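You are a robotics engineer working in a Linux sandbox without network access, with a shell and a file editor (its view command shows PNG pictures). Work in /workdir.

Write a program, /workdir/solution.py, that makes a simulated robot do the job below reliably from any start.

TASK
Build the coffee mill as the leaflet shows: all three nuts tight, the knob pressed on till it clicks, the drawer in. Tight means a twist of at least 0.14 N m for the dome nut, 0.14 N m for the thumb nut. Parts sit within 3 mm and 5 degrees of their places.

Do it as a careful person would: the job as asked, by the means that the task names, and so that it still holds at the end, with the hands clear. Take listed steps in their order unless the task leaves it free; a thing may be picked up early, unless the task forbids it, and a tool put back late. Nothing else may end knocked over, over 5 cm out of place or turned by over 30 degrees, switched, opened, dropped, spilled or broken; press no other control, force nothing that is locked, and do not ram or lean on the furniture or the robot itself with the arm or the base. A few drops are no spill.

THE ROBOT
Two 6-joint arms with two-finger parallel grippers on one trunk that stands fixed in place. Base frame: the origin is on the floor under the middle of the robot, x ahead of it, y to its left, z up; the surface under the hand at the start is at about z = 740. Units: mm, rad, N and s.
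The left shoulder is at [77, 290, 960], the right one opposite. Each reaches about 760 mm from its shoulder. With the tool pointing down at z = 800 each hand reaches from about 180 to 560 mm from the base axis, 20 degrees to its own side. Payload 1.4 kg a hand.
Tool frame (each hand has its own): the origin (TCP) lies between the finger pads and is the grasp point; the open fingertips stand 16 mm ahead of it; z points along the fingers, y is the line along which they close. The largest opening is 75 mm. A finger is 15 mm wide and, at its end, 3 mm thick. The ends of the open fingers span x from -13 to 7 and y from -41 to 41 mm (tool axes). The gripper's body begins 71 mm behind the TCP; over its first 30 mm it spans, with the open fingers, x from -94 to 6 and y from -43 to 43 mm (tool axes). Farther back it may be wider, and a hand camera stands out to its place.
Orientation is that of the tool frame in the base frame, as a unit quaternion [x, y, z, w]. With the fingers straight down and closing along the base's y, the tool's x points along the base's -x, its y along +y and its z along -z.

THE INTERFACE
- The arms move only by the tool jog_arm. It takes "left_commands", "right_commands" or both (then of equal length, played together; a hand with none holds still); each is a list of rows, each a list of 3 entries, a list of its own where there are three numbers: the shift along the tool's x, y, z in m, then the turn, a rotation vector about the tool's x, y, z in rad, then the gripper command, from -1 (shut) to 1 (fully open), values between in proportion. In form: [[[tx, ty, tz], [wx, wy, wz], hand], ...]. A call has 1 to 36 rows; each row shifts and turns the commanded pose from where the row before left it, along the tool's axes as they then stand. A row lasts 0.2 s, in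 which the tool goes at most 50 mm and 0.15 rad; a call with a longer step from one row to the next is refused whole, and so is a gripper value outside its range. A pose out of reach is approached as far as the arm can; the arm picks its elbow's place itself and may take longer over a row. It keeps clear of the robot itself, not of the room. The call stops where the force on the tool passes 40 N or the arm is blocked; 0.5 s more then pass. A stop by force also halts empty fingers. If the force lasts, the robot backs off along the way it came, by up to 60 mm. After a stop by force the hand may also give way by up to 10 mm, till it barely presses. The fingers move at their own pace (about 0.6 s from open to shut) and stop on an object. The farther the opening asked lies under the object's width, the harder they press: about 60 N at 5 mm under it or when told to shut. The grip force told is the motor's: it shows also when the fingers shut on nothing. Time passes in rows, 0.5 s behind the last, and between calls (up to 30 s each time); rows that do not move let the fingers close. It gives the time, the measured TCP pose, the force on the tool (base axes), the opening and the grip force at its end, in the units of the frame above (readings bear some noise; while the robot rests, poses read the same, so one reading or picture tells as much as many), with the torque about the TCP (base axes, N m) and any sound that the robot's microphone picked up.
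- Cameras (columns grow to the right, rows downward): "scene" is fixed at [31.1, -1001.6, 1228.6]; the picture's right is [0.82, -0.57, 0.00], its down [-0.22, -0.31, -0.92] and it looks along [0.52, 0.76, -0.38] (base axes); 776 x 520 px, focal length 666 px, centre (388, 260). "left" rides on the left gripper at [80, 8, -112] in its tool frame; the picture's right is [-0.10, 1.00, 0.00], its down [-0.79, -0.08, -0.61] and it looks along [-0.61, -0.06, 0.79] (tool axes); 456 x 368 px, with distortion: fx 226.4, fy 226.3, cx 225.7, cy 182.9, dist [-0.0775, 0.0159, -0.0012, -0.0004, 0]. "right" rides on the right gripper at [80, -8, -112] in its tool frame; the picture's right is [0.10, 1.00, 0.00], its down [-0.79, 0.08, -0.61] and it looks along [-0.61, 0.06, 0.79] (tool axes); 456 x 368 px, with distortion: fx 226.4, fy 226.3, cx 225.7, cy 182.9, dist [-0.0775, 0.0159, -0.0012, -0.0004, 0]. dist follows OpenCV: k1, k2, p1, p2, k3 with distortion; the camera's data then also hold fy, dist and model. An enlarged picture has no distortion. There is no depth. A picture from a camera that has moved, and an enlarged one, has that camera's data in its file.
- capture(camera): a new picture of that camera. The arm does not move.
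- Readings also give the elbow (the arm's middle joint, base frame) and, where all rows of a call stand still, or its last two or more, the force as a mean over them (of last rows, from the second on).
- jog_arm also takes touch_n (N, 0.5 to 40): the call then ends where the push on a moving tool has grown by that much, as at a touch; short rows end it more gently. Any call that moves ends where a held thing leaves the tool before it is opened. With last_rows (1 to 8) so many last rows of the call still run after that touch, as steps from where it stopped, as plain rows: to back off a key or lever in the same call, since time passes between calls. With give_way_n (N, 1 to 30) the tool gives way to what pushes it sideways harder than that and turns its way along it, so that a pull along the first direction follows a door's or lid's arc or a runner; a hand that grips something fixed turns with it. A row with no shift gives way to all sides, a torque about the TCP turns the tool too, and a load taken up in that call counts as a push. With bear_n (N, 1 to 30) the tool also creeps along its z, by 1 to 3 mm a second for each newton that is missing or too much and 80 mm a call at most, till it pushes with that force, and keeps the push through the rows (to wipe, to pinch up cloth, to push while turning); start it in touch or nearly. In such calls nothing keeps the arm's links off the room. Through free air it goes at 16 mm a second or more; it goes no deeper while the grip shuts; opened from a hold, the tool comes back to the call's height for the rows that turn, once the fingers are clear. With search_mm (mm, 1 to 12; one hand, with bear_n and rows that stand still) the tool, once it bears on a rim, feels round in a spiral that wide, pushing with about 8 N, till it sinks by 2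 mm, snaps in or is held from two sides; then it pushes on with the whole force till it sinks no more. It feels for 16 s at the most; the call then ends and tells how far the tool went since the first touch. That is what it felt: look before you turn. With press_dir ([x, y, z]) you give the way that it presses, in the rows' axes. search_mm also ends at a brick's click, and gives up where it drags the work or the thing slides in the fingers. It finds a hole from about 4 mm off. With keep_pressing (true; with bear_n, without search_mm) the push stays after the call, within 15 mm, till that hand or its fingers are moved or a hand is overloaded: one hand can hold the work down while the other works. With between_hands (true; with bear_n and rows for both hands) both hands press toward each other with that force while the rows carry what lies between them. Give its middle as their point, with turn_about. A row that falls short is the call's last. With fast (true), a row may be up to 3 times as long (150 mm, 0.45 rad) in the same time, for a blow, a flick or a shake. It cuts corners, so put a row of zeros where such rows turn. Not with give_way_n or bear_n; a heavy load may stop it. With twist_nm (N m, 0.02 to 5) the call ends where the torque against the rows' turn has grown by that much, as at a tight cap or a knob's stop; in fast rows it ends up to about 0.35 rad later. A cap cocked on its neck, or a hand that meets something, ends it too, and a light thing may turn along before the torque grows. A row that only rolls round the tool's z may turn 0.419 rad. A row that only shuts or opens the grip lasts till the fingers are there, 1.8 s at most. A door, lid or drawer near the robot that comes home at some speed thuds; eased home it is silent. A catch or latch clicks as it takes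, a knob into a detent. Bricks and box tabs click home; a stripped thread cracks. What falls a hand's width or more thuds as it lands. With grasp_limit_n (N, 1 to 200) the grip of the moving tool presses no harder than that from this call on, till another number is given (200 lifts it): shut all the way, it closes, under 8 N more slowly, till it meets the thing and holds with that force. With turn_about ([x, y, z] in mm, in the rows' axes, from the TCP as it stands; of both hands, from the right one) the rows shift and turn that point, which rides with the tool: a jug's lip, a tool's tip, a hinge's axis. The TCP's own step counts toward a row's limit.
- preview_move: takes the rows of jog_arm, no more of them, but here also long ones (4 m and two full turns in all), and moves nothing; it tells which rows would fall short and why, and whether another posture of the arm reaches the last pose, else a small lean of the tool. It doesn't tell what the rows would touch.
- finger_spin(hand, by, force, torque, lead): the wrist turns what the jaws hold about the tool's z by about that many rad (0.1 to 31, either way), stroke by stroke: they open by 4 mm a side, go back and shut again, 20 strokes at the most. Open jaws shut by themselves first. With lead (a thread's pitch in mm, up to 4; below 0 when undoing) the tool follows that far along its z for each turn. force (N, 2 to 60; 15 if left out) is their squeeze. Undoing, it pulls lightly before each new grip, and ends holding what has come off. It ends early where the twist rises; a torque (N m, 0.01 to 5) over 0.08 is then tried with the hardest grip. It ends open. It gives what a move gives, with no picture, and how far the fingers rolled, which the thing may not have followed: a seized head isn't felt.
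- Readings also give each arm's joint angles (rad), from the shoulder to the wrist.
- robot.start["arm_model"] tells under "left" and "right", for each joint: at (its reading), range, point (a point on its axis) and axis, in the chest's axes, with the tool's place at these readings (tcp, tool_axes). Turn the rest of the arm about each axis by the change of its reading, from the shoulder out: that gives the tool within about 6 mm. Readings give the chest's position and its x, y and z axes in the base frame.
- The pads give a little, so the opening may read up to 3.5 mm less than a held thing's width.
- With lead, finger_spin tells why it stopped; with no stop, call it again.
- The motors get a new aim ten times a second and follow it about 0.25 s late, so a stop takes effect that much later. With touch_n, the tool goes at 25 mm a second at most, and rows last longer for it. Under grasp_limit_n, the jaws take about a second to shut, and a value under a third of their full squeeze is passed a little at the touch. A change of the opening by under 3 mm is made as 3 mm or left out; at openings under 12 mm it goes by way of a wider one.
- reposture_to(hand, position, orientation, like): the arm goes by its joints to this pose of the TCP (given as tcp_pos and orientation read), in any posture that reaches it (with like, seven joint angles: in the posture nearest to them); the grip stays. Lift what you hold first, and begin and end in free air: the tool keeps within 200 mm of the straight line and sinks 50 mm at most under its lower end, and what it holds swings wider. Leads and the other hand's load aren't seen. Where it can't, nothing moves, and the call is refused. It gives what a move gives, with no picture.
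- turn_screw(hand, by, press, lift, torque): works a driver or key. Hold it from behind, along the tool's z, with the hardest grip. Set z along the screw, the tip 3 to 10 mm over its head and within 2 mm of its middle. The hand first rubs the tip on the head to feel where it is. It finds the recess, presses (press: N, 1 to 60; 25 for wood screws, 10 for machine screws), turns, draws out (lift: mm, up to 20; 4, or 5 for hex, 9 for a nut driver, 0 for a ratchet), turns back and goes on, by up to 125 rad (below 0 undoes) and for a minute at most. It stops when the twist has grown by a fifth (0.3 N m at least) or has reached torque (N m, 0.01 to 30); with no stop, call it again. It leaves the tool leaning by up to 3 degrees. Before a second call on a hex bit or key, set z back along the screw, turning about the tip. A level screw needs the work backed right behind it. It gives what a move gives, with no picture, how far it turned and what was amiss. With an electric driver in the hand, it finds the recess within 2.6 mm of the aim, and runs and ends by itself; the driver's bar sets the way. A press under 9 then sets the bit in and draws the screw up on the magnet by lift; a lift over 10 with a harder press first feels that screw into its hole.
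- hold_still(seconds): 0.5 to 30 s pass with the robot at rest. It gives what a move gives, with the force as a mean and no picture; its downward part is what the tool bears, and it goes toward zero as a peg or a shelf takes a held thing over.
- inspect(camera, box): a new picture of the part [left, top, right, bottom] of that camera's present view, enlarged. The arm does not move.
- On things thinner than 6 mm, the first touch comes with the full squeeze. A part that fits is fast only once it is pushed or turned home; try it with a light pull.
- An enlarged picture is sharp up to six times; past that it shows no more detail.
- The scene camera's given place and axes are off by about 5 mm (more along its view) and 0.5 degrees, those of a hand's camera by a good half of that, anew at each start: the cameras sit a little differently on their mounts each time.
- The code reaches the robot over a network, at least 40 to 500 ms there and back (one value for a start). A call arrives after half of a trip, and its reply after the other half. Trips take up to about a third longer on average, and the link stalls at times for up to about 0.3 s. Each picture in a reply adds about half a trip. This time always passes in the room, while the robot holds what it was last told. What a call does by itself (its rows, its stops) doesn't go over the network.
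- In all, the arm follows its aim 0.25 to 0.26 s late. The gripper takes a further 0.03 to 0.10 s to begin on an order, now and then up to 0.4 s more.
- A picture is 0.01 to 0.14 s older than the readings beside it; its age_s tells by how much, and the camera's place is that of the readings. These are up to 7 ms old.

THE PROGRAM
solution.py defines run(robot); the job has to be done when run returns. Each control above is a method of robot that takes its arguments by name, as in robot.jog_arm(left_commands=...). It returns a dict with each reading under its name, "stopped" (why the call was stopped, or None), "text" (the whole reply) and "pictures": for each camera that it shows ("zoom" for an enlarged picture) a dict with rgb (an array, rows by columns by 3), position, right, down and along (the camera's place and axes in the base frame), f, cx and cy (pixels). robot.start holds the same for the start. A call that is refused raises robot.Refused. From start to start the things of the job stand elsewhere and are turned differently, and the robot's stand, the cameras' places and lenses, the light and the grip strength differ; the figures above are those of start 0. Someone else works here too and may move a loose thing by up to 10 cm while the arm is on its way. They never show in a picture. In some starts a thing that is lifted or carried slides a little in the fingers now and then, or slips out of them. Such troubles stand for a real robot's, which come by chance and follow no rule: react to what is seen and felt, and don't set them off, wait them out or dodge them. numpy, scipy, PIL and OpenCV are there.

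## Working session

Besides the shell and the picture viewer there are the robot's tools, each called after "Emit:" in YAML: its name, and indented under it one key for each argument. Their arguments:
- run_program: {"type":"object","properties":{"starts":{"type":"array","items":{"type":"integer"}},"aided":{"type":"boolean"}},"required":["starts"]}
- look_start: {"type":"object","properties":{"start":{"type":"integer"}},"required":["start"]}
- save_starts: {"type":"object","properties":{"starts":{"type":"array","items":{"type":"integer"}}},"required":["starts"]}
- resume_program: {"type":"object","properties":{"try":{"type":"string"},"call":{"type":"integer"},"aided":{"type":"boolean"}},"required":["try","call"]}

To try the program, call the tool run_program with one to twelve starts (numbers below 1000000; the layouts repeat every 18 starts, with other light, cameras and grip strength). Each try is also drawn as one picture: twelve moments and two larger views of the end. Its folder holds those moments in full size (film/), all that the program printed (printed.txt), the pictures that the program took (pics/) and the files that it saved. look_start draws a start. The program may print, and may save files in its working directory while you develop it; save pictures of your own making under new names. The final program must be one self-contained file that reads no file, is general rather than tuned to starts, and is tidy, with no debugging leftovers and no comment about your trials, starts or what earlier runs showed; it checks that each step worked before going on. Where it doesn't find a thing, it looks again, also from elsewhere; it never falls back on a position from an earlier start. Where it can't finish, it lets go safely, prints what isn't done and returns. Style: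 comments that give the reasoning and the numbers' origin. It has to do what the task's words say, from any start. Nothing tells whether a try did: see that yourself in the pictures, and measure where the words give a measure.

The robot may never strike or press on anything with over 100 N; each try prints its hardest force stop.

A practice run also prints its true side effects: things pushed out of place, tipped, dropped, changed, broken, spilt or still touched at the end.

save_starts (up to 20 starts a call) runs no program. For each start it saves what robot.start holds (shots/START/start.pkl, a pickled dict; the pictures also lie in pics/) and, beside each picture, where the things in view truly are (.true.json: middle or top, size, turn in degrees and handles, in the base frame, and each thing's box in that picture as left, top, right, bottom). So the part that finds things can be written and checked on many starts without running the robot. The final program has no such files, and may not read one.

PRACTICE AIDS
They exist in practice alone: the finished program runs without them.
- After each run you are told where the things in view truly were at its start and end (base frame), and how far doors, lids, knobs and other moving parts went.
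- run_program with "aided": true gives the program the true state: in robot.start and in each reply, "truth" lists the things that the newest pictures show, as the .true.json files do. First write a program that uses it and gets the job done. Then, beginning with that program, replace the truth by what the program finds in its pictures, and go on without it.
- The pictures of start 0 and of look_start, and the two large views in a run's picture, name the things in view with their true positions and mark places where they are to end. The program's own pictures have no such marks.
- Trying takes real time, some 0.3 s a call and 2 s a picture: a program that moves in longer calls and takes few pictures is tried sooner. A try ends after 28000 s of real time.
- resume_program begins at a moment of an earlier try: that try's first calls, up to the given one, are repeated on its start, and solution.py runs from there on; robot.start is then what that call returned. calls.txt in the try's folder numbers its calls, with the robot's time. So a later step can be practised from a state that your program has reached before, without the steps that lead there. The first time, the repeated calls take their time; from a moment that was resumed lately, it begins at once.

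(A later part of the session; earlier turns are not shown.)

```bash
cd /workdir && cat src/26_parts.py src/30_arm.py
```

```text
# ---------------------------------------------------------------------------------------------
# The mill's parts and the gripper. All sizes were measured in enlarged pictures, in mm. A part's
# origin is at its foot and on its axis, and its z points up as in the finished mill.
# ---------------------------------------------------------------------------------------------

TOP = 88.0                          # of the box; its drawer opens towards -y
STUDS = [(54.5, 54.5), (-54.5, -54.5)]
EARS = [(77, 0), (-77, 0)]          # the holes in the hopper's arms
PIN = (85, 0)                       # on the crank, for the knob
FORWARD = rot(EX * np.pi / 2).T     # lays a turned body along -y

SHAPES = {
    "box": Shape(("brown", block(75, 75, (4, 13))), ("brown", block(71, 71, (13, 78))),
                 ("brown", block(74, 74, (78, TOP))),
                 *[("steel", rod(3, TOP, 104, at)) for at in STUDS],
                 lines=[circle(20.3, TOP), rectangle(51, [-71], (13.1, 54.5))]),
    "spindle": Shape(("dark", rod(3, 0, 7.2)), ("dark", turned((14.7, 7.2), (7, 31.3))),
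                     ("steel", rod(4.9, 31.3, 120.6)), ("steel", rod(4.3, 120.6, 128.5)),
                     ("steel", rod(2.8, 128.5, 134.5))),
    "ring burr": Shape(("dark", rod(19.2, 0, 20.8)), ("dark", rod(27, 20.8, 23.8)),
                       ("dark", turned((19.6, 23.8), (19.6, 31.5), (18.6, 33))),
                       lines=[circle(16, 33)]),
    "hopper": Shape(("red", rod(26, 4, 14)), ("red", turned((26, 14), (42.6, 36), (42.6, 44.6))),
                    ("red", rod(10.1, 40, 63)), ("red", block(70, 10, (2, 7))),
                    *[("red", rod(11.8, 0, 7.3, at)) for at in EARS],
                    lines=[circle(39.6, 44.6), circle(5.5, 63),
                           *[circle(3.7, 7.3, at) for at in EARS]]),
    "thumb nut": Shape(("brass", rod(10.9, 0.8, 11)), lines=[circle(10.5, 12), circle(3.4, 12)]),
    "lid": Shape(("brass", rod(44.1, 0, 1.7)), ("brass", rod(15.5, 5.7, 16)),
                 lines=[circle(10.6, 16)]),
    "sleeve": Shape(("black", rod(8.9, 0, 12)), lines=[circle(5.8, 11.8)]),
    "setting ring": Shape(("steel", rod(17.2, 0.7, 7.3)), lines=[circle(16.6, 8), circle(5.65, 7.3)]),
    "crank": Shape(("black", block(10.9, 10.9, (0, 7.8))), ("black", block((10.9, 77), 6, (1, 7.2))),
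                   ("black", rod(10.6, 0, 8.2, PIN)), ("steel", rod(2.9, 8.2, 24, PIN)),
                   lines=[rectangle(3.9, 3.9, [7.8])]),
    "dome nut": Shape(("steel", rod(10.9, 0.8, 9.6)), ("steel", turned((9, 11), (6.6, 16), (1, 18)))),
    "knob": Shape(("wood", rod(9.1, 0, 18)),
                  ("wood", turned((9.1, 18), (15, 23), (15, 33.5), (13, 36.5), (6.5, 39)))),
    "drawer": Shape(("wood", block(48, (0, 116), (0, 34))), ("brown", block(55.5, (-8, 0), (0, 41))),
                    ("steel", rod(8.7, 18, 28.5, (0, 20)) @ FORWARD),
                    ("steel", rod(3.5, 8, 18, (0, 20)) @ FORWARD),
                    lines=[rectangle(44, (4, 112), [34])]),
    "stand": Shape(("wood", rod(28, 0, 12)), lines=[circle(4, 12)]),
}

TIP = 16.0                          # the fingertips stand so far ahead of the TCP


@lru_cache(maxsize=None)
def gripper(opening, whole=False):
    """The hand in its tool frame, whole with the camera. The fingers are triangles that widen away from the camera."""
    inner = opening / 2
    levels = [block((back, 6), (inner, inner + thick), [z]) for back, thick, z in
              [(-6, 3, TIP), (-31, 8, -12), (-58, 15, -33), (-96, 21, -47), (-96, 24, -71)]]
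    fingers = [np.vstack(levels[k:k + 2]) * [1, side, 1] for k in range(4) for side in (1, -1)]
    body = [block((-96, 7), 46, (-95, -60)), block((-78, -10), 34, (-210, -95))]
    camera = [block((68, 102), 24, (-140, -98)), block((-10, 68), 20, (-140, -120))]
    return Shape(*[("black", corners) for corners in fingers + body + whole * camera])


def fingertips(opening):
    """The fingers' ends exactly as the hand camera sees them; only their outer edges count."""
    end = np.vstack([block(5.75, (0.05, 2.9), [15.5]), block((-27.5, 5.75), [0.05], [-12.5]),
                     [[5.75, 7.9, -12.5], [-27.5, 5.9, -12.5]]]) + [0, opening / 2, 0]
    shape = Shape(("black", end), ("black", end * [1, -1, 1]))
    real = np.any(shape.ends[..., 2] > 0, 1)
    shape.ends, shape.sides, shape.sharp = shape.ends[real], shape.sides[real], ~real[real]
    return shape


# ---------------------------------------------------------------------------------------------
# The arms
# ---------------------------------------------------------------------------------------------

class Chain:
    """An arm's kinematics as the robot tells them: a turning base, three joints that bend in one
    plane, a wrist that swings sideways, and the roll."""

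    JOINTS = [0, 1, 3, 4, 5, 6]     # the third of the seven listed joints is locked

    def __init__(self, start, side):
        model = start["arm_model"][side]
        chest = np.array(start["chest position"])
        self.zero = np.array(model["at"])[self.JOINTS]
        self.low, self.high = np.array(model["range"])[self.JOINTS].T
        self.pivots = np.array(model["point"])[self.JOINTS] + chest
        self.axes = unit(np.array(model["axis"])[self.JOINTS])
        self.tool = pose(model["tcp"] + chest,
                         Rotation.from_matrix(np.transpose(model["tool_axes"])).as_matrix())
        self.twists = np.zeros((6, 4, 4))
        self.twists[:, :3, :3] = np.cross(np.eye(3), self.axes[:, None])
        self.twists[:, :3, 3] = np.cross(self.pivots, self.axes)
        self.base = self.pivots[0]
        self.sense = np.sign(self.axes[0, 2])       # which way the base joint counts
        along = np.linalg.lstsq(np.c_[self.axes[5], -self.axes[4]],
                                self.pivots[4] - self.pivots[5], rcond=None)[0][0]
        self.wrist = apply(inv(self.tool), self.pivots[5] + along * self.axes[5])  # last two meet
        self.shoulder = np.array([norm((self.pivots[1] - self.base)[:2]), self.pivots[1, 2]])
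        self.lengths = norm(np.diff([*self.pivots[1:4], apply(self.tool, self.wrist)], axis=0))
        self.origin = np.zeros(6)
        self.origin = self.zero - self.solve(self.tool)

    def links(self, q):
        """How the base and each link have moved (7 poses), for one set of angles or an array."""
        angles = (q - self.zero)[..., None, None]
        steps = (np.eye(4) + np.sin(angles) * self.twists
                 + (1 - np.cos(angles)) * (self.twists @ self.twists))
        links = [np.broadcast_to(np.eye(4), steps[..., 0, :, :].shape)]
        for j in range(6):
            links.append(links[-1] @ steps[..., j, :, :])
        return np.stack(links, -3)

    def frames(self, q):
        """The tool's pose, and each joint's axis and pivot."""
        links = self.links(q)
        R, t = links[..., :6, :3, :3], links[..., :6, :3, 3]
        return (links[..., 6, :, :] @ self.tool, np.einsum("...ij,...j->...i", R, self.axes),
                np.einsum("...ij,...j->...i", R, self.pivots) + t)

    def forward(self, q):
        return self.links(q)[..., 6, :, :] @ self.tool

    def jacobian(self, q):
        T, axes, pivots = self.frames(q)
        return lever(axes, pivots, T[:3, 3])

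    def solve(self, T):
        """Joint angles, elbow up, for a pose or an array of poses; NaN where out of reach."""
        wrist = T[..., :3, :3] @ self.wrist + T[..., :3, 3]
        flat = wrist[..., :2] - self.base[:2]
        yaw = np.arctan2(flat[..., 1], flat[..., 0])
        out = np.stack([np.cos(yaw), np.sin(yaw), 0 * yaw], -1)
        left = np.cross(EZ, out)
        x, z = T[..., :3, 0], T[..., :3, 2]
        lean = np.arctan2(np.sum(z * out, -1), -z[..., 2])
        swing = np.arcsin(np.clip(np.sum(z * left, -1), -1, 1))
        back = -out * np.cos(lean)[..., None] - EZ * np.sin(lean)[..., None]
        roll = np.arctan2(np.sum(np.cross(back, x) * z, -1), np.sum(back * x, -1))
        upper, fore, last = self.lengths
        r = norm(flat) - self.shoulder[0] - last * np.sin(lean)
        h = wrist[..., 2] - self.shoulder[1] + last * np.cos(lean)
        span = np.hypot(r, h)
        with np.errstate(invalid="ignore"):
            bend = np.arccos((span ** 2 - upper ** 2 - fore ** 2) / (2 * upper * fore))
        stoop = np.arctan2(r, h) - np.arctan2(fore * np.sin(bend), upper + fore * np.cos(bend))
        return self.origin + np.stack([self.sense * yaw, stoop, bend, np.pi - lean - stoop - bend,
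                                       -self.sense * swing, self.sense * roll], -1)

    def margin(self, q):
        """How far the joints are from their stops; a stretched elbow counts as a stop."""
        room = np.minimum(q - self.low, self.high - q)
        room[..., 2] -= 0.15
        return np.nan_to_num(room.min(-1), nan=-1.0)


class Drift:
    """Learns how the hand's true pose differs from its readings: a Gaussian process over joint
    offsets, sag, backlash and a crooked base, with a smooth rest. The sizes of these terms were
    measured with the hand cameras."""

    OFFSETS = np.array([0.003, 0.01, 0.003, 0.04, 0.03, 0.04])      # rad
    SAG = np.array([0, 0.0016, 0, 0.025, 0.026, 0])                 # rad per N m of a 1 kg hand
    BACKLASH = np.array([0.0023, 0.0008, 0, 0.0002, 0.0003, 0.0012])
    REST = np.diag(np.square([0.35] * 3 + [0.001] * 3))
    NOISE = np.diag(np.square([0.2] * 3 + [0.0007] * 3))

    def __init__(self, chain):
        self.chain = chain
        self.samples = []
        self.weights = None

    def features(self, q, slack):
        """The usual error of the tool's pose, and its change for one sigma of each unknown."""
        T, axes, pivots = self.chain.frames(q)
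        tcp = T[:3, 3]
        J = lever(axes, pivots, tcp)
        torques = np.sum(axes * np.cross(apply(T, (-40, 0, -120)) - pivots, -9.81e-3 * EZ), -1)
        usual = torques * self.SAG - slack * self.BACKLASH
        return J @ usual, np.hstack([
            J * self.OFFSETS, J * torques * self.SAG / 3, J * slack * (self.BACKLASH / 4 + 0.0003),
            np.eye(6)[:, :3] * [10, 2.5, 2.5], lever(np.eye(3), pivots[0], tcp) * [0.004, 0.017, 0.008],
            lever(T[:3, :3].T, tcp, tcp) * 0.004, np.vstack([T[:3, :3], np.zeros((3, 3))]) * 0.4])

    def nearness(self, a, b):
        return np.exp(-np.sum((a[:, None] - b[None]) ** 2, -1) / (2 * 0.35 ** 2))

    def covariance(self, qs, features):
        stacked = np.vstack(features)
        return (stacked @ stacked.T + np.kron(self.nearness(qs, qs), self.REST)
                + np.kron(np.eye(len(qs)), self.NOISE))

    def learn(self, q, slack, error, covariance):
        usual, features = self.features(q, slack)
        self.samples.append((q, features, error - usual, covariance))
        if len(self.samples) > 50:          # keep the wide-ranging first ones and the latest
            del self.samples[12]
        qs, features, errors, covariances = zip(*self.samples)
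        self.qs = np.array(qs)
        gains = np.linalg.solve(self.covariance(self.qs, features) + block_diag(*covariances),
                                np.concatenate(errors))
        self.weights = np.vstack(features).T @ gains
        self.rests = gains.reshape(-1, 6) @ self.REST

    def error(self, q, slack):
        usual, features = self.features(q, slack)
        if self.weights is None:
            return usual
        return usual + features @ self.weights + self.nearness(q[None], self.qs)[0] @ self.rests


class Arm:
    """One arm, moved to true poses in spite of its soft joints.

    Each joint sticks until its command is a friction band ahead of it. So commands are led by that
    band in the direction each joint has to go. The robot takes only relative rows, so the command
    it holds is tracked here, and corrected, like the band, by how far the joints really went.
    The joints' figures were measured by moving them to and fro, with and without a load."""

    BAND = np.array([0.006, 0.021, 0.017, 0.014, 0.015, 0.017])     # rad, typical lag of each joint
    SCATTER = np.array([0.003, 0.006, 0.006, 0.004, 0.003, 0.004])  # rad, from stick and slip
    STIFFNESS = np.array([80, 80, 70, 10, 10, 10]) * 1000.0         # N mm per rad
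    PULSE = np.array([1.0, 1.0, 1.0, 1.7, 1.7, 1.7])    # extra height of a pulse for each rad to go
    OPEN = 75.0

    def __init__(self, robot, side):
        self.robot, self.side = robot, side
        self.chain = Chain(robot.start, side)
        self.drift = Drift(self.chain)
        self.slack = np.zeros(6)        # the side each joint's backlash is on, -1 to 1
        self.opening = self.OPEN        # as commanded, in mm
        self.read(robot.start)
        self.command = self.q.copy()
        self.lift = np.zeros(6)         # what is added to the command to bear the load
        self.band = self.BAND.copy()
        self.breakaway = 1.2 * np.c_[self.BAND, self.BAND]          # backwards, forwards
        self.doubt = np.array([np.diag([b / 2, b / 6]) ** 2 for b in self.BAND])    # command, band
        self.mount = inv(self.told) @ View(robot.start["pictures"][side]).given     # of the camera
        self.bias = np.zeros(6)         # what the last picture adds to the drift, here and now
        self.held = None                # the thing in the fingers
        self.hold = None                # its pose in the tool's frame
        self.load = 0.0                 # N of its weight that the arm bears

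    def read(self, reply):
        def value(name):
            return reply[f"{self.side}_{name}"]

        self.reply = reply
        self.q = np.array(value("joint angles"))[Chain.JOINTS]
        told = pose(value("tcp_pos"), Rotation.from_quat(value("orientation")).as_matrix())
        # Angles and pose are both rounded, so each counts by the size of its steps.
        scale = 1 / np.array([0.15] * 3 + [0.002] * 3)
        self.q += np.linalg.lstsq(
            np.vstack([self.chain.jacobian(self.q) * scale[:, None], np.eye(6) / 0.002]),
            np.r_[change_between(self.chain.forward(self.q), told) * scale, np.zeros(6)], None)[0]
        self.told = self.chain.forward(self.q)
        self.width = value("grip_width")
        self.force = np.array(value("wrist_force"))

    @property
    def T(self):
        """The tool's true pose."""
        return self.true_pose(self.q)

    def true_pose(self, q):
        return nudged(self.chain.forward(q), self.drift.error(q, self.slack) + self.bias)

    def angles(self, T, margin=0.02):
        """The joint readings at which the tool truly stands at T."""
        q = self.chain.solve(T)
        if np.isnan(q).any():
            q = self.chain.solve(shifted(T, 15 * unit(self.chain.pivots[1] - T[:3, 3])))
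        for _ in range(3):
            if np.isnan(q).any():
                break
            q = q + np.linalg.solve(self.chain.jacobian(q), change_between(self.true_pose(q), T))
        if self.chain.margin(q) < margin:
            raise Trouble(f"a pose is out of the {self.side} arm's reach")
        return q

    def levers(self, q, point):
        """How a point of the tool, given in its frame, moves with each joint (3 x 6)."""
        T, axes, pivots = self.chain.frames(q)
        return lever(axes, pivots, apply(T, point))[:3]

    def lift_at(self, q):
        if not self.load:
            return np.zeros(6)
        return self.load * self.levers(q, apply(self.hold, self.held.shape.middle))[2] / self.STIFFNESS

    def lost_track(self):
        """After a stop the command is only known to be nearby."""
        self.command = self.q.copy()
        self.doubt[:, 0, 0] = (1.5 * self.BAND) ** 2
        self.doubt[:, 0, 1] = self.doubt[:, 1, 0] = 0

    def rows(self, commands):
        """Rows through the joint commands, split where a step would be over the limits."""
        q = self.command + self.lift
        rows, at = [], self.chain.forward(q)
        grip = float(np.clip(2 * self.opening / self.OPEN - 1, -1, 1))
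        for goal in commands:
            whole = inv(at) @ self.chain.forward(goal)
            count = int(max(norm(whole[:3, 3]) / 45, norm(rotvec(whole[:3, :3])) / 0.135)) + 1
            for part in np.linspace(q, goal, count + 1)[1:]:
                to = self.chain.forward(part)
                step = inv(at) @ to
                rows.append([(step[:3, 3] / 1000).tolist(), rotvec(step[:3, :3]).tolist(), grip])
                at = to
            q = goal
        return rows

    def play(self, commands, free=True, **options):
        """Command the joints through a list of angles; gives why the robot stopped, or None.

        With free, the arm touches nothing, so its lag tells of the command and the band."""
        lifts = np.array([self.lift_at(q) for q in commands])
        commands = np.clip(commands + lifts, self.chain.low + 0.002, self.chain.high - 0.002) - lifts
        rows, start = self.rows(commands + lifts), self.q
        for first in range(0, len(rows), 36):
            self.read(self.robot.jog_arm(**{f"{self.side}_commands": rows[first:first + 36]},
                                         **options))
            if self.reply["stopped"]:
                break
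        expected, way = start, np.zeros(6)
        for command in commands:
            step = np.clip(expected, command - self.band, command + self.band) - expected
            expected, way = expected + step, np.where(step != 0, np.sign(step), way)
        moved = self.q - start
        far = np.abs(commands - start).max(0) > 2.5 * self.band + 0.01
        self.slack = np.where(far, way, np.clip(self.slack + moved / 0.0015, -1, 1))
        self.lift = lifts[-1]
        if self.reply["stopped"] or "out of reach" in self.reply["text"]:
            self.lost_track()
            return self.reply["stopped"] or "out of reach"
        self.doubt[:, 0, 0] += (0.002 * np.abs(commands[-1] - self.command).max()) ** 2 + 0.0004 ** 2
        self.command = commands[-1].copy()
        if free:
            self.learn_lag(commands, expected, way, moved)
        return None

    def learn_lag(self, commands, expected, way, moved):
        """A Kalman filter for each joint on its command and its band."""
        for j in range(6):
            sign = way[j] or (np.sign(moved[j]) if abs(moved[j]) > 0.003 else 0)
            if not sign:
                continue
            if not way[j]:          # it slipped although its command seemed inside the band
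                expected[j] = sign * ((sign * commands[:, j]).max() - self.band[j])
            h, P = np.array([1.0, -sign]), self.doubt[j]
            gain = P @ h / (h @ P @ h + self.SCATTER[j] ** 2)
            correction = gain * (self.q[j] - expected[j])
            self.command[j] += correction[0]
            self.band[j] = np.clip(self.band[j] + correction[1], *self.BAND[j] * np.array([0.5, 1.6]))
            self.doubt[j] = P - np.outer(gain, h @ P) + np.diag([0, (self.BAND[j] / 80) ** 2])

    def led(self, path):
        """The commands that drag the joints along a path."""
        path = np.array(path)
        ahead = path[np.minimum(np.arange(len(path)) + 1, len(path) - 1)]
        behind = np.vstack([self.q, self.q, path])[:len(path)]
        return path + self.band * np.clip((ahead - behind) / 0.002, -1, 1)

    def follow(self, path, **options):
        """Go along a path of joint angles, one a row, then ease the joints so they don't creep."""
        commands = self.led(path)
        rest = path[-1] + 0.2 * (commands[-1] - path[-1])
        return self.play([*commands, commands[-1], commands[-1], rest], **options)

    def line_to(self, T, speed):
        """Joint angles along a straight line to T, at a speed in mm/s."""
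        start = self.T
        change = change_between(start, T)
        count = int(max(norm(change[:3]), 200 * norm(change[3:])) / (0.2 * speed)) + 1
        return [self.angles(nudged(start, change * (i + 1) / count), 0.0) for i in range(count)]

    def sweep_to(self, stations, pace=1.0):
        """Joint angles through the stations, gently started and ended."""
        stations = np.array([self.q, *stations])
        fine = np.vstack([self.q] + [np.linspace(a, b, 9)[1:]
                                     for a, b in zip(stations, stations[1:])])
        poses = self.chain.forward(fine)
        changes = np.array([change_between(a, b) for a, b in zip(poses, poses[1:])])
        # In rows, at a little under the 50 mm and 0.15 rad that a row may take.
        cost = np.r_[0, np.cumsum(np.maximum(norm(changes[:, :3]) / 42,
                                             norm(changes[:, 3:]) / 0.125) + 1e-6)] / pace
        count = int(cost[-1]) + 3
        speeds = np.minimum(np.minimum(np.arange(count), np.arange(count)[::-1]) * 0.4 + 0.3, 1)
        at = np.cumsum(speeds) / speeds.sum() * cost[-1]
        return np.transpose([np.interp(at, cost, column) for column in fine.T])

    def nudge(self, steps):
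        """Move joints by a few mrad. Pulled steadily, a joint breaks loose with a jump of about
        10 mrad; a short pulse past its breakaway lag moves it less."""
        way = np.sign(steps) * (np.abs(steps) > 0.0008)
        index, start = (np.arange(6), (way > 0).astype(int)), self.q
        peak = start + way * (self.breakaway[index] + self.PULSE * np.abs(steps))
        self.play([np.where(way, peak, self.command), np.where(way, start + steps, self.command)], False)
        short = way * (steps - (self.q - start))
        stuck = short > 0.7 * np.abs(steps)
        self.breakaway[index] += np.where(stuck, 0.003, np.clip(0.6 * self.PULSE * short, -0.005, 0.003))
        self.breakaway = np.clip(self.breakaway, 0.3 * self.BAND[:, None], 2.5 * self.BAND[:, None])

    def steps_to(self, point, target):
        """The steps of shoulder and wrist that take a point of the tool to a target nearby."""
        steps, joints = np.zeros(6), [1, 3, 4]
        steps[joints] = np.linalg.solve(self.levers(self.q, point)[:, joints],
                                        target - apply(self.T, point))
        return steps

    def settle(self, T, within=1.2, point=(0, 0, 0), tries=8):
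        """Bring the tool to T, until the given point of it is within so many mm."""
        target = apply(T, point)
        for _ in range(tries):
            miss, turn = norm(target - apply(self.T, point)), norm(change_between(self.T, T)[3:])
            steps = self.angles(T) - self.q
            if miss < within and turn < 0.018:
                return True
            if miss > 6:
                self.follow([self.q + steps])
            else:
                self.nudge(steps if turn > 0.015 else self.steps_to(point, target))
        return False

    def aim(self, point, target, within=0.35, tries=10):
        """Turn the wrist until lowering the shoulder alone would take the point to the target.

        Near the shoulder's height that way is almost vertical, and the other joints stay stuck."""
        for _ in range(tries):
            steps = self.steps_to(point, target)
            steps[1] = 0
            if norm(self.levers(self.q, point)[:2] @ steps) < within:
                return True
            self.nudge(steps)
        return False

    def sink(self, depth, speed=15):
        """Lower the hand by so many mm with the shoulder alone."""
        step = np.eye(6)[1] * depth / -self.levers(self.q, (0, 0, 0))[2, 1]
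        count = int(abs(depth) / (0.2 * speed)) + 1
        self.follow([self.q + step * (k + 1) / count for k in range(count)], free=False)
```

```bash
cd /workdir && cat src/40_eyes.py src/50_plan.py src/60_hands.py src/70_job.py
```

```text
# ---------------------------------------------------------------------------------------------
# Looking
# ---------------------------------------------------------------------------------------------

class Eyes:
    """Takes pictures and puts them into the table's frame."""

    def __init__(self, robot):
        self.robot = robot
        self.map = TableMap()
        self.scene = View(robot.start["pictures"]["scene"])

    def enlarged(self, camera, wide, points, margin=0.0, most=6.0):
        """An enlarged picture round the points, from a camera that hasn't moved since wide."""
        pixels = wide.project(np.reshape(points, (-1, 3)))
        middle = (pixels.min(0) + pixels.max(0)) / 2
        size = np.ptp(pixels, axis=0) + 2 * margin * wide.scale_at(np.mean(points, 0))
        half = wide.size * np.clip((size / wide.size).max(), 1 / most, 1) / 2
        middle = np.clip(middle, half, wide.size - half)
        box = [int(round(v)) for v in (*(middle - half), *(middle + half))]
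        view = View(self.robot.inspect(camera=camera, box=box)["pictures"]["zoom"])
        view.T = wide.T @ inv(wide.given) @ view.given
        if wide.blind.any():
            grid = np.stack(np.meshgrid(*(np.arange(0, n + 3, 4) for n in view.size)), -1)
            covered = sample(wide.blind.astype(np.float32),
                             wide.project(view.eye + 100 * view.rays(grid)))
            view.blind = cv2.warpAffine(covered, np.array([[4.0, 0, 0], [0, 4.0, 0]]),
                                        tuple(map(int, view.size))) > 0.5
        return view

    def scene_tiles(self):
        """Enlarged pictures of all of the table that the scene camera sees."""
        area = self.map.coarse[12:100:2, 12:-12:2].reshape(-1, 3)
        pixels = self.scene.project(area)
        inside = self.scene.shows(pixels, 0)
        area, pixels = area[inside], pixels[inside]
        cell = np.floor(3 * (pixels - pixels.min(0)) / (np.ptp(pixels, axis=0) + 1)) @ [1, 3]
        return [self.enlarged("scene", self.scene, area[cell == k], 25, 3.5)
                for k in range(9) if np.sum(cell == k) > 20]

    def capture(self, arm):
        view = View(self.robot.capture(camera=arm.side)["pictures"][arm.side])
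        self.place(view, arm, arm.T)
        return view

    @staticmethod
    def place(view, arm, tool):
        view.T = tool @ arm.mount
        covered = gripper(round(arm.width)).draw(np.zeros(view.blind.shape, np.uint8), tool, view)
        view.blind = cv2.dilate(covered, np.ones((3, 3), np.uint8)) > 0

    def look(self, arm):
        """A picture from the hand, which also refreshes the knowledge of the hand's true pose."""
        view = self.capture(arm)
        covariance = self.map.locate(view, 6)
        if covariance is not None:
            if arm.held is None:    # a load bends the arm, and that must not be learnt
                self.teach(arm, view, arm.q, arm.slack, covariance)
            arm.bias = arm.bias + change_between(arm.T, view.T @ inv(arm.mount))
        return view

    @staticmethod
    def teach(arm, view, q, slack, covariance):
        tool = view.T @ inv(arm.mount)
        carry = np.hstack([np.eye(6)[:, :3], lever(np.eye(3), view.eye, tool[:3, 3])])
        arm.drift.learn(q, slack, change_between(arm.chain.forward(q), tool),
                        carry @ covariance @ carry.T)

    def find_mount(self, arm):
        """Measure where the camera sits on the hand, by where it sees the open fingers."""
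        wide = self.capture(arm)
        wide.T, wide.blind[:] = arm.mount, False
        view = self.enlarged(arm.side, wide, [[0, 45, 10], [0, -45, 10]], 10)
        T, borne = fit(fingertips(arm.width), np.eye(4), [view], 3 * np.eye(6)[:, :3], 9)
        if borne > 0.75:
            arm.mount = inv(T) @ arm.mount
        return borne > 0.75

    def calibrate(self, tiles, shots):
        """Find the true poses of the scene camera and of the shots (arm, view, angles, slack).

        Every two pictures must agree on the table's grain. That leaves the shift, turn and scale
        of the whole open, and these follow from the arms' readings."""
        views = [self.scene] + [view for _, view, _, _ in shots]
        mounts = [np.eye(4)] + [arm.mount for arm, *_ in shots]
        guesses = [view.T @ inv(mount) for view, mount in zip(views, mounts)]
        doubts = [np.diag(np.square([6.0] * 3 + [0.009] * 3))]     # of the scene camera, as told
        for arm, group in groupby(shots, lambda shot: shot[0]):
            _, _, qs, slacks = zip(*group)
            doubts.append(arm.drift.covariance(
                np.array(qs), [arm.drift.features(*state)[1] for state in zip(qs, slacks)]))
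        prior = np.linalg.inv(block_diag(*doubts))
        errors = np.zeros((len(views), 6))

        def camera(k, change=0):
            return nudged(guesses[k], errors[k] + change) @ mounts[k]

        for search in (60, 8):
            grains = [self.map.blend(tiles)] + [self.map.grain_of(view)[0] for view in views[1:]]
            pairs = []
            for i, j in combinations(range(len(views)), 2):
                in_j, in_i = self.map.match(grains[j], grains[i], search)
                if len(in_i) >= 8:
                    pairs.append((i, j, views[i].project(in_i), views[j].project(in_j)))
            for tolerance in np.geomspace(search, search / 14, 5):
                H, pull = prior.copy(), prior @ errors.ravel()
                for i, j, in_i, in_j in pairs:
                    miss, J = slopes(lambda d: views[j].project(
                        views[i].on_level(in_i, T=camera(i, d[:6])), camera(j, d[6:])) - in_j,
                        np.tile(POSE_STEPS, 2))
                    index = np.r_[6 * i:6 * i + 6, 6 * j:6 * j + 6]
                    square, side = normal_equations(miss, J, tolerance)
                    H[np.ix_(index, index)] += square
                    pull[index] += side
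                errors -= np.linalg.solve(H, pull).reshape(-1, 6)
            for k, view in enumerate(views):
                view.T = camera(k)
            for tile in tiles:
                tile.T = self.scene.T @ inv(self.scene.given) @ tile.given
        self.map.survey(tiles + views[1:])
        for arm, view, q, slack in shots:
            covariance = self.map.locate(view, 4)
            if covariance is not None:
                self.teach(arm, view, q, slack, covariance)


# ---------------------------------------------------------------------------------------------
# Things, grasps, and room to move
# ---------------------------------------------------------------------------------------------

class Thing:
    def __init__(self, name, T):
        self.name, self.T = name, T

    @property
    def shape(self):
        return SHAPES[self.name]

    @property
    def middle(self):
        return apply(self.T, self.shape.middle)


LYING = {"spindle": np.radians(95), "knob": np.radians(76)}     # these come to rest on their sides
ALIKE = {"box": 1, "hopper": 2, "crank": 1, "drawer": 1}        # turns that look the same; else round
WEIGHT = {"box": 6.7, "hopper": 2.0, "ring burr": 1.2, "drawer": 1.0, "spindle": 0.9, "lid": 1.0,
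          "crank": 0.6}                                         # N; the others weigh next to nothing


@lru_cache(maxsize=None)
def resting(name):
    """A part's pose at rest on the plane z = 0, with its middle over the origin."""
    shape, R = SHAPES[name], rot(EX * LYING.get(name, 0.0))
    lowest = (shape.corners @ R.T)[:, 2].min() if name in LYING else 0.0
    return pose([*-(R @ shape.middle)[:2], -lowest], R)


def turns(count):
    return np.array([pose(R=rot(EZ * 2 * np.pi * k / count)) for k in range(count)])


class Grasp:
    """A hold on a resting part, round the vertical through a point of the part.

    The fingers reach down to the height low, and lean towards the heading (in degrees)."""

    def __init__(self, name, point, low, towards, lean, width, spare=9.0, cost=0.0):
        rest, towards, lean = resting(name), np.radians(towards), np.radians(lean)
        R = hand_axes(towards, lean)
        # This point of the pads has the most pad round it; the finger's corner lies deeper.
        pad = np.array([2 * np.sin(lean), 0, TIP - 3])
        deeper = (6 - abs(pad[0])) * abs(np.sin(lean)) + 3 * np.cos(lean)
        self.T = inv(rest) @ pose([*apply(rest, point)[:2], low + deeper] - R @ pad, R)
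        self.name, self.width, self.cost = name, width, cost
        self.opening = min(round(width + 2 * spare), Arm.OPEN)


def round_grasps(name, low, width, leans=(0, 15, 30, 45), best=0):
    return [Grasp(name, (0, 0, 0), low, 0, lean, width, cost=abs(lean - best) / 30) for lean in leans]


AXIS = (0, 0, 0)
GRASPS = {
    # One finger in the hole and one outside: the box is too wide for the jaws.
    "box": [Grasp("box", 46 * heading(np.radians(side)), TOP - 9, side + way, lean, 55,
                  cost=lean / 45)
            for side in (0, 90, 180, 270) for way in (90, -90) for lean in (0, 15, 30, 40, 48)],
    # Slanting towards the lower end, so that the hand slants from above once the part is upright.
    "spindle": [Grasp("spindle", (0, 0, 98), 1.5, towards, lean, 9.8, cost=abs(lean - 42) / 30)
                for towards, leans in ((90, (0, 20, 35, 45)), (-90, (0, 20, 35, 45))) for lean in leans],
    "knob": [Grasp("knob", (0, 0, 28), 7, towards, lean, 30, cost=abs(lean - 42) / 30)
             for towards, leans in ((-90, (0, 20, 35, 45)), (90, (0, 20, 35, 45))) for lean in leans],
    "ring burr": round_grasps("ring burr", 24.5, 39.2, (-15, 0, 20, 35, 45)),
    "hopper": [Grasp("hopper", AXIS, 49, towards, lean, 20.2, cost=lean / 45)
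               for towards in range(0, 180, 30) for lean in (0, 15, 30, 45)],
    "thumb nut": round_grasps("thumb nut", 2.5, 21.5),
    "lid": round_grasps("lid", 5, 31),
    "sleeve": round_grasps("sleeve", 2, 17.8),
    "setting ring": round_grasps("setting ring", 1.5, 34),
    "dome nut": round_grasps("dome nut", 1.5, 21.5),
    "crank": [Grasp("crank", (30, 0, 0), 1.2, towards, lean, 12, cost=lean / 45)
              for towards in (0, 180) for lean in (0, 15, 30, 45)],
    "drawer": [Grasp("drawer", point, low, towards + way, lean, width, 7, cost=lean / 45)
               for point, low, towards, width in [((0, -4, 0), 30.5, 0, 8), ((46, 45, 0), 20, 90, 4),
                                                  ((-46, 45, 0), 20, 90, 4), ((0, 114, 0), 20, 0, 4)]
               for way in (0, 180) for lean in (0, 15, 30, 45)],
}


class Bench:
    """What stands on the table, and where the hands can go between it."""

    ROOMY = 10.0                    # mm; more room than this makes nothing safer

    def __init__(self, arms):
        self.arms = arms
        self.things = []

    def named(self, name):
        return [thing for thing in self.things if thing.name == name]

    def room(self, shape, T, but=()):
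        return min([shape.gap(T, thing.shape, thing.T) for thing in self.things if thing not in but],
                   default=np.inf)

    def solids(self, but=(), looking=None, whole=True):
        """The things and the hands, but for the one that is looking, as (shape, pose)."""
        return ([(thing.shape, thing.T) for thing in self.things if thing not in but]
                + [(gripper(round(arm.width), whole), arm.T) for arm in self.arms if arm is not looking])

    def headroom(self, arm, tools):
        """The least room round a hand and its load at each pose, also over the table."""
        others = self.solids([arm.held], arm)
        for tool in tools:
            bodies = [(gripper(round(arm.opening), True), tool)]
            if arm.held:
                bodies.append((arm.held.shape, tool @ arm.hold))
            yield min(min(apply(T, shape.knots)[:, 2].min() - TABLE,
                          *(shape.gap(T, *other) for other in others)) for shape, T in bodies)

    def route(self, arm, goal):
        """Joint stations to the goal. Raising the shoulder lifts the hand over what is in the way."""
        least = min(17.0, *self.headroom(arm, map(arm.true_pose, (arm.q, goal)))) - 2
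        for lifts in sorted(product((0, 0.15, 0.3, 0.5, 0.75), repeat=2), key=sum):
            stations = [arm.q - np.eye(6)[1] * lifts[0], goal - np.eye(6)[1] * lifts[1], goal]
            tools = map(arm.true_pose, arm.sweep_to(stations, 0.6))
            if all(room >= least for room in self.headroom(arm, tools)):
                return stations
        raise Trouble(f"the {arm.side} hand finds no free way")

    def holds(self, arm, thing, places, grasps, approach):
        """For each grasp that works on the thing at one of the places: its cost and that place.

        The hand has to reach the part there, and also after the shift approach."""
        tools = places[None] @ np.array([grasp.T for grasp in grasps])[:, None]
        before = tools + (pose(approach) - np.eye(4))
        margins = np.minimum(*(arm.chain.margin(arm.chain.solve(T)) for T in (tools, before)))
        # The readings are off by a few degrees, so the joints need that much to spare.
        costs = np.where(margins > 0.07, 0.1 / np.clip(margins, 0.07, 0.35), np.inf)
        costs += 0.1 * np.abs(np.nan_to_num(arm.chain.solve(tools)[..., 5]))
        found = {}
        for grasp, row, poses in zip(grasps, costs, tools):
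            hand = gripper(grasp.opening, True)
            best = (np.inf, None)
            for k in np.argsort(row):
                if row[k] >= best[0]:
                    break
                corners = apply(poses[k], hand.knots)[:, 2] - TABLE
                if corners.min() < -1 or corners[hand.knots[:, 2] < -40].min() < 6:
                    continue
                room = min(self.room(hand, shifted(poses[k], part * approach), [thing])
                           for part in (0, 0.3))
                if room > 1.5:
                    cost = row[k] + max(self.ROOMY / room - 1, 0) / 2
                    best = min(best, (cost, places[k]), key=lambda entry: entry[0])
            if best[1] is not None:
                found[grasp] = best
        return found


# ---------------------------------------------------------------------------------------------
# Handling things
# ---------------------------------------------------------------------------------------------

PARK = np.array([-1.3, 0.1, 1.6, 1.4, 1.57, 0])     # an arm swung out to its side
SURVEY = np.array([(-0.8, 0.05, 1.7, 1.45, 1.57, 0.2), (-0.6, 0.65, 1.1, 1.25, 1.45, 0.6),
                   (0, 0.75, 0.95, 1.25, 1.7, -0.5), (0.45, 0.7, 1.0, 1.25, 1.57, 0.2),
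                   (0.9, 0.25, 1.6, 1.4, 1.4, 0.4), (0.3, 0.0, 1.75, 1.45, 1.7, -0.6),
                   (0.1, 0.4, 1.4, 1.35, 1.57, 1.4)])
STANDING = np.diag([6, 6, 0.4, 0.003, 0.003, 0.08])     # how a thing on the table may be off


class Hands:
    """Both arms, with the eyes that guide them."""

    HOVER = 40 * EZ                 # over a grasp, where the hand stops to look
    ELBOW_ROOM = 50.0               # mm beside the box, for the hand to take a thing there

    def __init__(self, robot):
        self.robot = robot
        self.site = None                # where the mill is built
        self.left, self.right = self.arms = [Arm(robot, side) for side in ("left", "right")]
        self.eyes = Eyes(robot)
        self.bench = Bench(self.arms)

    def survey(self):
        """Look over the table from many places; gives the pictures."""
        for arm in self.arms:
            arm.follow(arm.sweep_to([PARK]))
        self.eyes.scene = View(self.robot.capture(camera="scene")["pictures"]["scene"])
        tiles, shots = self.eyes.scene_tiles(), []
        for arm in self.arms:
            found = False
            for q in SURVEY:
                arm.follow(arm.sweep_to([q]))
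                found = found or self.eyes.find_mount(arm)
                shots.append((arm, self.eyes.capture(arm), arm.q, arm.slack))
            arm.follow(arm.sweep_to([PARK]))
        for arm, view, q, slack in shots:
            self.eyes.place(view, arm, nudged(arm.chain.forward(q), arm.drift.error(q, slack)))
        self.eyes.calibrate(tiles, shots)
        return tiles + [view for _, view, _, _ in shots]

    # Moving

    def travel(self, arm, q):
        stopped = arm.follow(arm.sweep_to(self.bench.route(arm, q), 0.6 if arm.load > 3 else 1))
        self.carry(arm)
        if stopped:
            raise Trouble(f"the {arm.side} arm was stopped on its way ({stopped})")

    def go(self, arm, T):
        for other in self.arms:
            if other is not arm and other.held is None:
                self.park(other)
        arm.bias = np.zeros(6)
        self.travel(arm, arm.angles(T))

    def park(self, arm):
        if abs(arm.q[0] - PARK[0]) > 0.1:
            arm.bias = np.zeros(6)
            self.travel(arm, PARK)

    def slide(self, arm, T, speed=60, **options):
        stopped = arm.follow(arm.line_to(T, speed), **options)
        self.carry(arm)
        return stopped

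    def carry(self, arm):
        if arm.held:
            arm.held.T = arm.T @ arm.hold

    def grip(self, arm, opening, **options):
        arm.opening = opening
        arm.play([arm.command] * 3, False, **options)

    # Seeing

    def close_up(self, arm, wide, points):
        return self.eyes.enlarged(arm.side, wide, points, 8)

    def refit(self, thing, views, freedom, reach):
        """Correct a thing's pose by the views; gives the share of its outline that they bear out."""
        blockers = [(shape, T) for shape, T in self.bench.solids([thing], whole=False)
                    if shape.distance(T, thing.middle) < 200]
        T, borne = fit(thing.shape, thing.T, views, freedom, reach, blockers)
        self.note("refit", thing, T, borne, views, blockers)
        if borne > 0.3:
            thing.T = T
        return borne

    def note(self, *what):
        pass

    def in_hand(self, arm):
        """How a held thing may be off: the pads centre it, but it may slide and pivot between them."""
        axes = arm.T[:3, :3]
        return np.hstack([np.vstack([axes * [2, 0.4, 2], np.zeros((3, 3))]),
                          lever(axes.T, apply(arm.T, (0, 0, 11)), arm.held.T[:3, 3]) * [0.01, 0.03, 0.01]])

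    def watch(self, arm, point, but):
        """Bring the other hand's camera to where it sees the point across the first one's view."""
        other, = (each for each in self.arms if each is not arm)
        other.opening = Arm.OPEN
        home = np.arctan2(*(other.chain.base - point)[1::-1])
        first = unit((apply(arm.T, arm.mount[:3, 3]) - point)[:2])
        probes = point + block(9, 9, (-6, 10))
        solids, options = self.bench.solids(but, other), []
        for swing, slope, distance in product(np.radians([0, -20, 20, -40, 40]), np.radians([20, 35]),
                                              (290, 350)):
            way = heading(home + swing)
            eye = point + distance * (way * np.cos(slope) + EZ * np.sin(slope))
            # So leaned, the camera has the point a little below its own fingertips.
            R = hand_axes(home + swing + np.pi, np.radians(69) - slope)
            tool = pose(eye - R @ other.mount[:3, 3], R)
            if other.chain.margin(other.chain.solve(tool)) > 0.15:
                hidden = np.any([shape.hides(T, probes, eye) for shape, T in solids], 0).mean()
                options.append((2 * hidden + (way[:2] @ first) ** 2 + abs(swing) / 4 + slope / 2
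                                + distance / 600, tool))
        for _, tool in sorted(options, key=lambda option: option[0]):
            if min(self.bench.headroom(other, [tool])) > 30:
                other.bias = np.zeros(6)
                self.travel(other, other.angles(tool))
                return other, self.eyes.look(other)
        return None, None

    # Picking up and putting down

    def options(self, thing, places, approach, arms, grasps):
        return {(arm, grasp): (cost + grasp.cost / 2, place) for arm in arms
                for grasp, (cost, place) in self.bench.holds(arm, thing, places, grasps, approach).items()}

    @staticmethod
    def best(picks, drops):
        """The cheapest grasp that serves at both ends: cost, arm, grasp, and the two places."""
        return min(((picks[key][0] + drops[key][0], *key, picks[key][1], drops[key][1])
                    for key in picks if key in drops), key=lambda way: way[0], default=None)

    def spots(self, thing):
        """Free places on the table for a thing, the handiest for the left arm first."""
        grid = self.eyes.map.coarse[::4, ::4].reshape(-1, 3)
        size = norm(apply(resting(thing.name), thing.shape.knots)[:, :2]).max()
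        reach = norm((grid - self.left.chain.base)[:, :2])
        cost = np.abs(reach - 380) + 0.15 * norm(grid - thing.middle)
        cost[self.eyes.map.inside(grid) < 0.6 * size + 25] = np.inf
        for other in self.bench.things:
            if other is not thing:
                room = other.shape.distance(other.T, grid + [0, 0, 8]) - size
                cost += np.where(room < 10, np.inf, 2 * np.maximum(45 - room, 0))
        if self.site is not None and thing.name != "box":
            cost[SHAPES["box"].distance(self.site, grid + [0, 0, 8]) < size + self.ELBOW_ROOM] = np.inf
        return grid[[k for k in np.argsort(cost) if cost[k] < np.inf]]

    def relay(self, thing, picks, drops):
        """A way to set a thing down where it can be taken in one of the grasps that drops needs."""
        alike = turns(ALIKE.get(thing.name, 24))
        plain = thing.name not in ALIKE and thing.name not in LYING
        spots = [self.site[:3, 3]] if thing.name == "box" else self.spots(thing)[:120]

        def choice(offers, places):
            found = {}
            for arm in self.arms:
                grasps = sorted((g for a, g in offers if a is arm), key=lambda g: offers[arm, g][0])
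                if grasps:
                    found |= self.options(thing, places, self.HOVER, [arm], grasps[:8])
            return found

        ways = []
        for spot in spots:
            for turn in turns(1 if plain else 12):
                places = pose(spot) @ turn @ resting(thing.name) @ alike
                first = self.best(picks, choice(picks, places))
                second = first and self.best(choice(drops, places), drops)
                if second and self.bench.room(thing.shape, places[0], [thing]) > 8:
                    ways.append((first[0] + second[0], *first[1:]))
            if len(ways) >= (3 if plain else 8):
                break
        return min(ways, key=lambda way: way[0], default=None)

    def fetch(self, thing, goals, approach, arms, grasps=None):
        """Take a thing so that one of the arms can bring it to one of the goals; gives both."""
        grasps = grasps or GRASPS[thing.name]
        for _ in range(6):
            drops = self.options(thing, goals, approach, arms, grasps)
            picks = self.options(thing, thing.T @ turns(ALIKE.get(thing.name, 24)), self.HOVER,
                                 self.arms, GRASPS[thing.name])
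            way = self.best(picks, drops)
            direct = way is not None
            way = way or self.relay(thing, picks, drops)
            self.note("plan", thing, len(picks), len(drops), direct, way)
            if way is None:
                raise Trouble(f"no grasp was found for the {thing.name}")
            _, arm, grasp, thing.T, goal = way
            if self.pick(arm, thing, grasp):
                if direct:
                    return arm, goal
                self.put_down(arm, goal)
        raise Trouble(f"the {thing.name} could not be picked up")

    def move_aside(self, thing):
        picks = self.options(thing, thing.T @ turns(ALIKE.get(thing.name, 24)), self.HOVER,
                             self.arms, GRASPS[thing.name])
        way = self.relay(thing, picks, {(self.left, g): (g.cost, None) for g in GRASPS[thing.name]})
        self.note("plan", thing, len(picks), 0, False, way)
        if way is not None:
            _, arm, grasp, thing.T, goal = way
            if self.pick(arm, thing, grasp):
                self.put_down(arm, goal)

    def pick(self, arm, thing, grasp):
        arm.opening, arm.grasp = grasp.opening, grasp
        self.go(arm, shifted(thing.T @ grasp.T, self.HOVER))
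        wide = self.eyes.look(arm)
        if self.refit(thing, [self.close_up(arm, wide, apply(thing.T, thing.shape.knots))], STANDING, 5) < 0.3:
            raise Trouble(f"the {thing.name} is not where it was")
        tool = thing.T @ grasp.T
        self.slide(arm, shifted(tool, 14 * EZ))
        arm.settle(shifted(tool, 14 * EZ), 3)
        self.slide(arm, tool, 25)
        arm.settle(tool, 1.3, (0, 0, TIP))
        self.note("at", arm, tool)
        self.grip(arm, 0)
        self.note("shut", arm, tool)
        if abs(arm.width + 1.5 - grasp.width) > 3:
            self.grip(arm, grasp.opening)
            self.slide(arm, shifted(arm.T, self.HOVER))
            return False
        # The fingers have pushed it to their middle.
        across = arm.T[:3, 1]
        thing.T = shifted(thing.T, across * (across @ (arm.T - tool)[:3, 3]))
        arm.held, arm.hold, arm.load = thing, inv(arm.T) @ thing.T, WEIGHT.get(thing.name, 0.0)
        self.slide(arm, shifted(arm.T, self.HOVER), free=False)
        self.note("lifted", arm, shifted(tool, self.HOVER))
        return True

    def check_hold(self, arm, views):
        self.carry(arm)
        borne = self.refit(arm.held, views, self.in_hand(arm), 3)
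        arm.hold = inv(arm.T) @ arm.held.T
        return borne

    def put_down(self, arm, goal):
        thing = arm.held
        self.go(arm, shifted(goal @ inv(arm.hold), self.HOVER))
        self.eyes.look(arm)
        tool = goal @ inv(arm.hold)
        self.slide(arm, shifted(tool, 8 * EZ), free=False)
        arm.settle(shifted(tool, 8 * EZ), 3)
        self.slide(arm, shifted(tool, -1 * EZ), 20, free=False)
        self.note("down", arm, tool)
        self.release(arm)
        thing.T = shifted(goal, (thing.T - goal)[:3, 3] * [1, 1, 0])
        self.slide(arm, shifted(arm.T, self.HOVER))
        wide = self.eyes.look(arm)
        self.refit(thing, [wide], STANDING, 6)

    def release(self, arm):
        arm.load = 0.0
        arm.play([arm.command] * 2, False)
        self.carry(arm)
        self.grip(arm, arm.grasp.opening)
        arm.held = None


# ---------------------------------------------------------------------------------------------
# The job
# ---------------------------------------------------------------------------------------------

class Job(Hands):
    """The leaflet's steps. The left hand builds; the right one passes things, watches and holds."""

    def part(self, name):
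        return self.bench.named(name)[0]

    def in_the_way(self, site):
        box = SHAPES["box"]
        return [thing for thing in self.bench.things if thing.name != "box"
                and box.gap(site, thing.shape, thing.T) < (5 if thing.name == "stand" else 0.7 * self.ELBOW_ROOM)]

    def choose_site(self):
        """Near enough to spin the nuts from straight above, with both studs equally far away."""
        options, base = [], self.left.chain.base
        for reach, bearing in product(range(330, 411, 10), np.radians(range(-50, 11, 3))):
            site = upright(*(base + reach * heading(bearing))[:2], TABLE, bearing + np.pi / 4)
            if self.eyes.map.inside(apply(site, block(75, 75, [0]))).min() < 8:
                continue
            things = self.in_the_way(site)
            if not any(thing.name == "stand" for thing in things):
                options.append((len(things) + max(reach - 380, 0) / 12 + abs(reach - 365) / 100
                                + max(site[1, 3] - 130, 0) / 50, site))
        if not options:
            raise Trouble("there is no room for the mill within reach")
        return min(options, key=lambda option: option[0])[1]

    def set_box(self):
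        box = self.part("box")
        self.site = self.choose_site()
        self.note("site", self.site, [thing.name for thing in self.in_the_way(self.site)])
        for _ in range(3):
            for thing in self.in_the_way(self.site):
                self.move_aside(thing)
        if self.in_the_way(self.site):
            raise Trouble("no room could be made for the mill")
        self.put_down(*self.fetch(box, self.site @ turns(2), self.HOVER, self.arms))
        self.site = box.T
```

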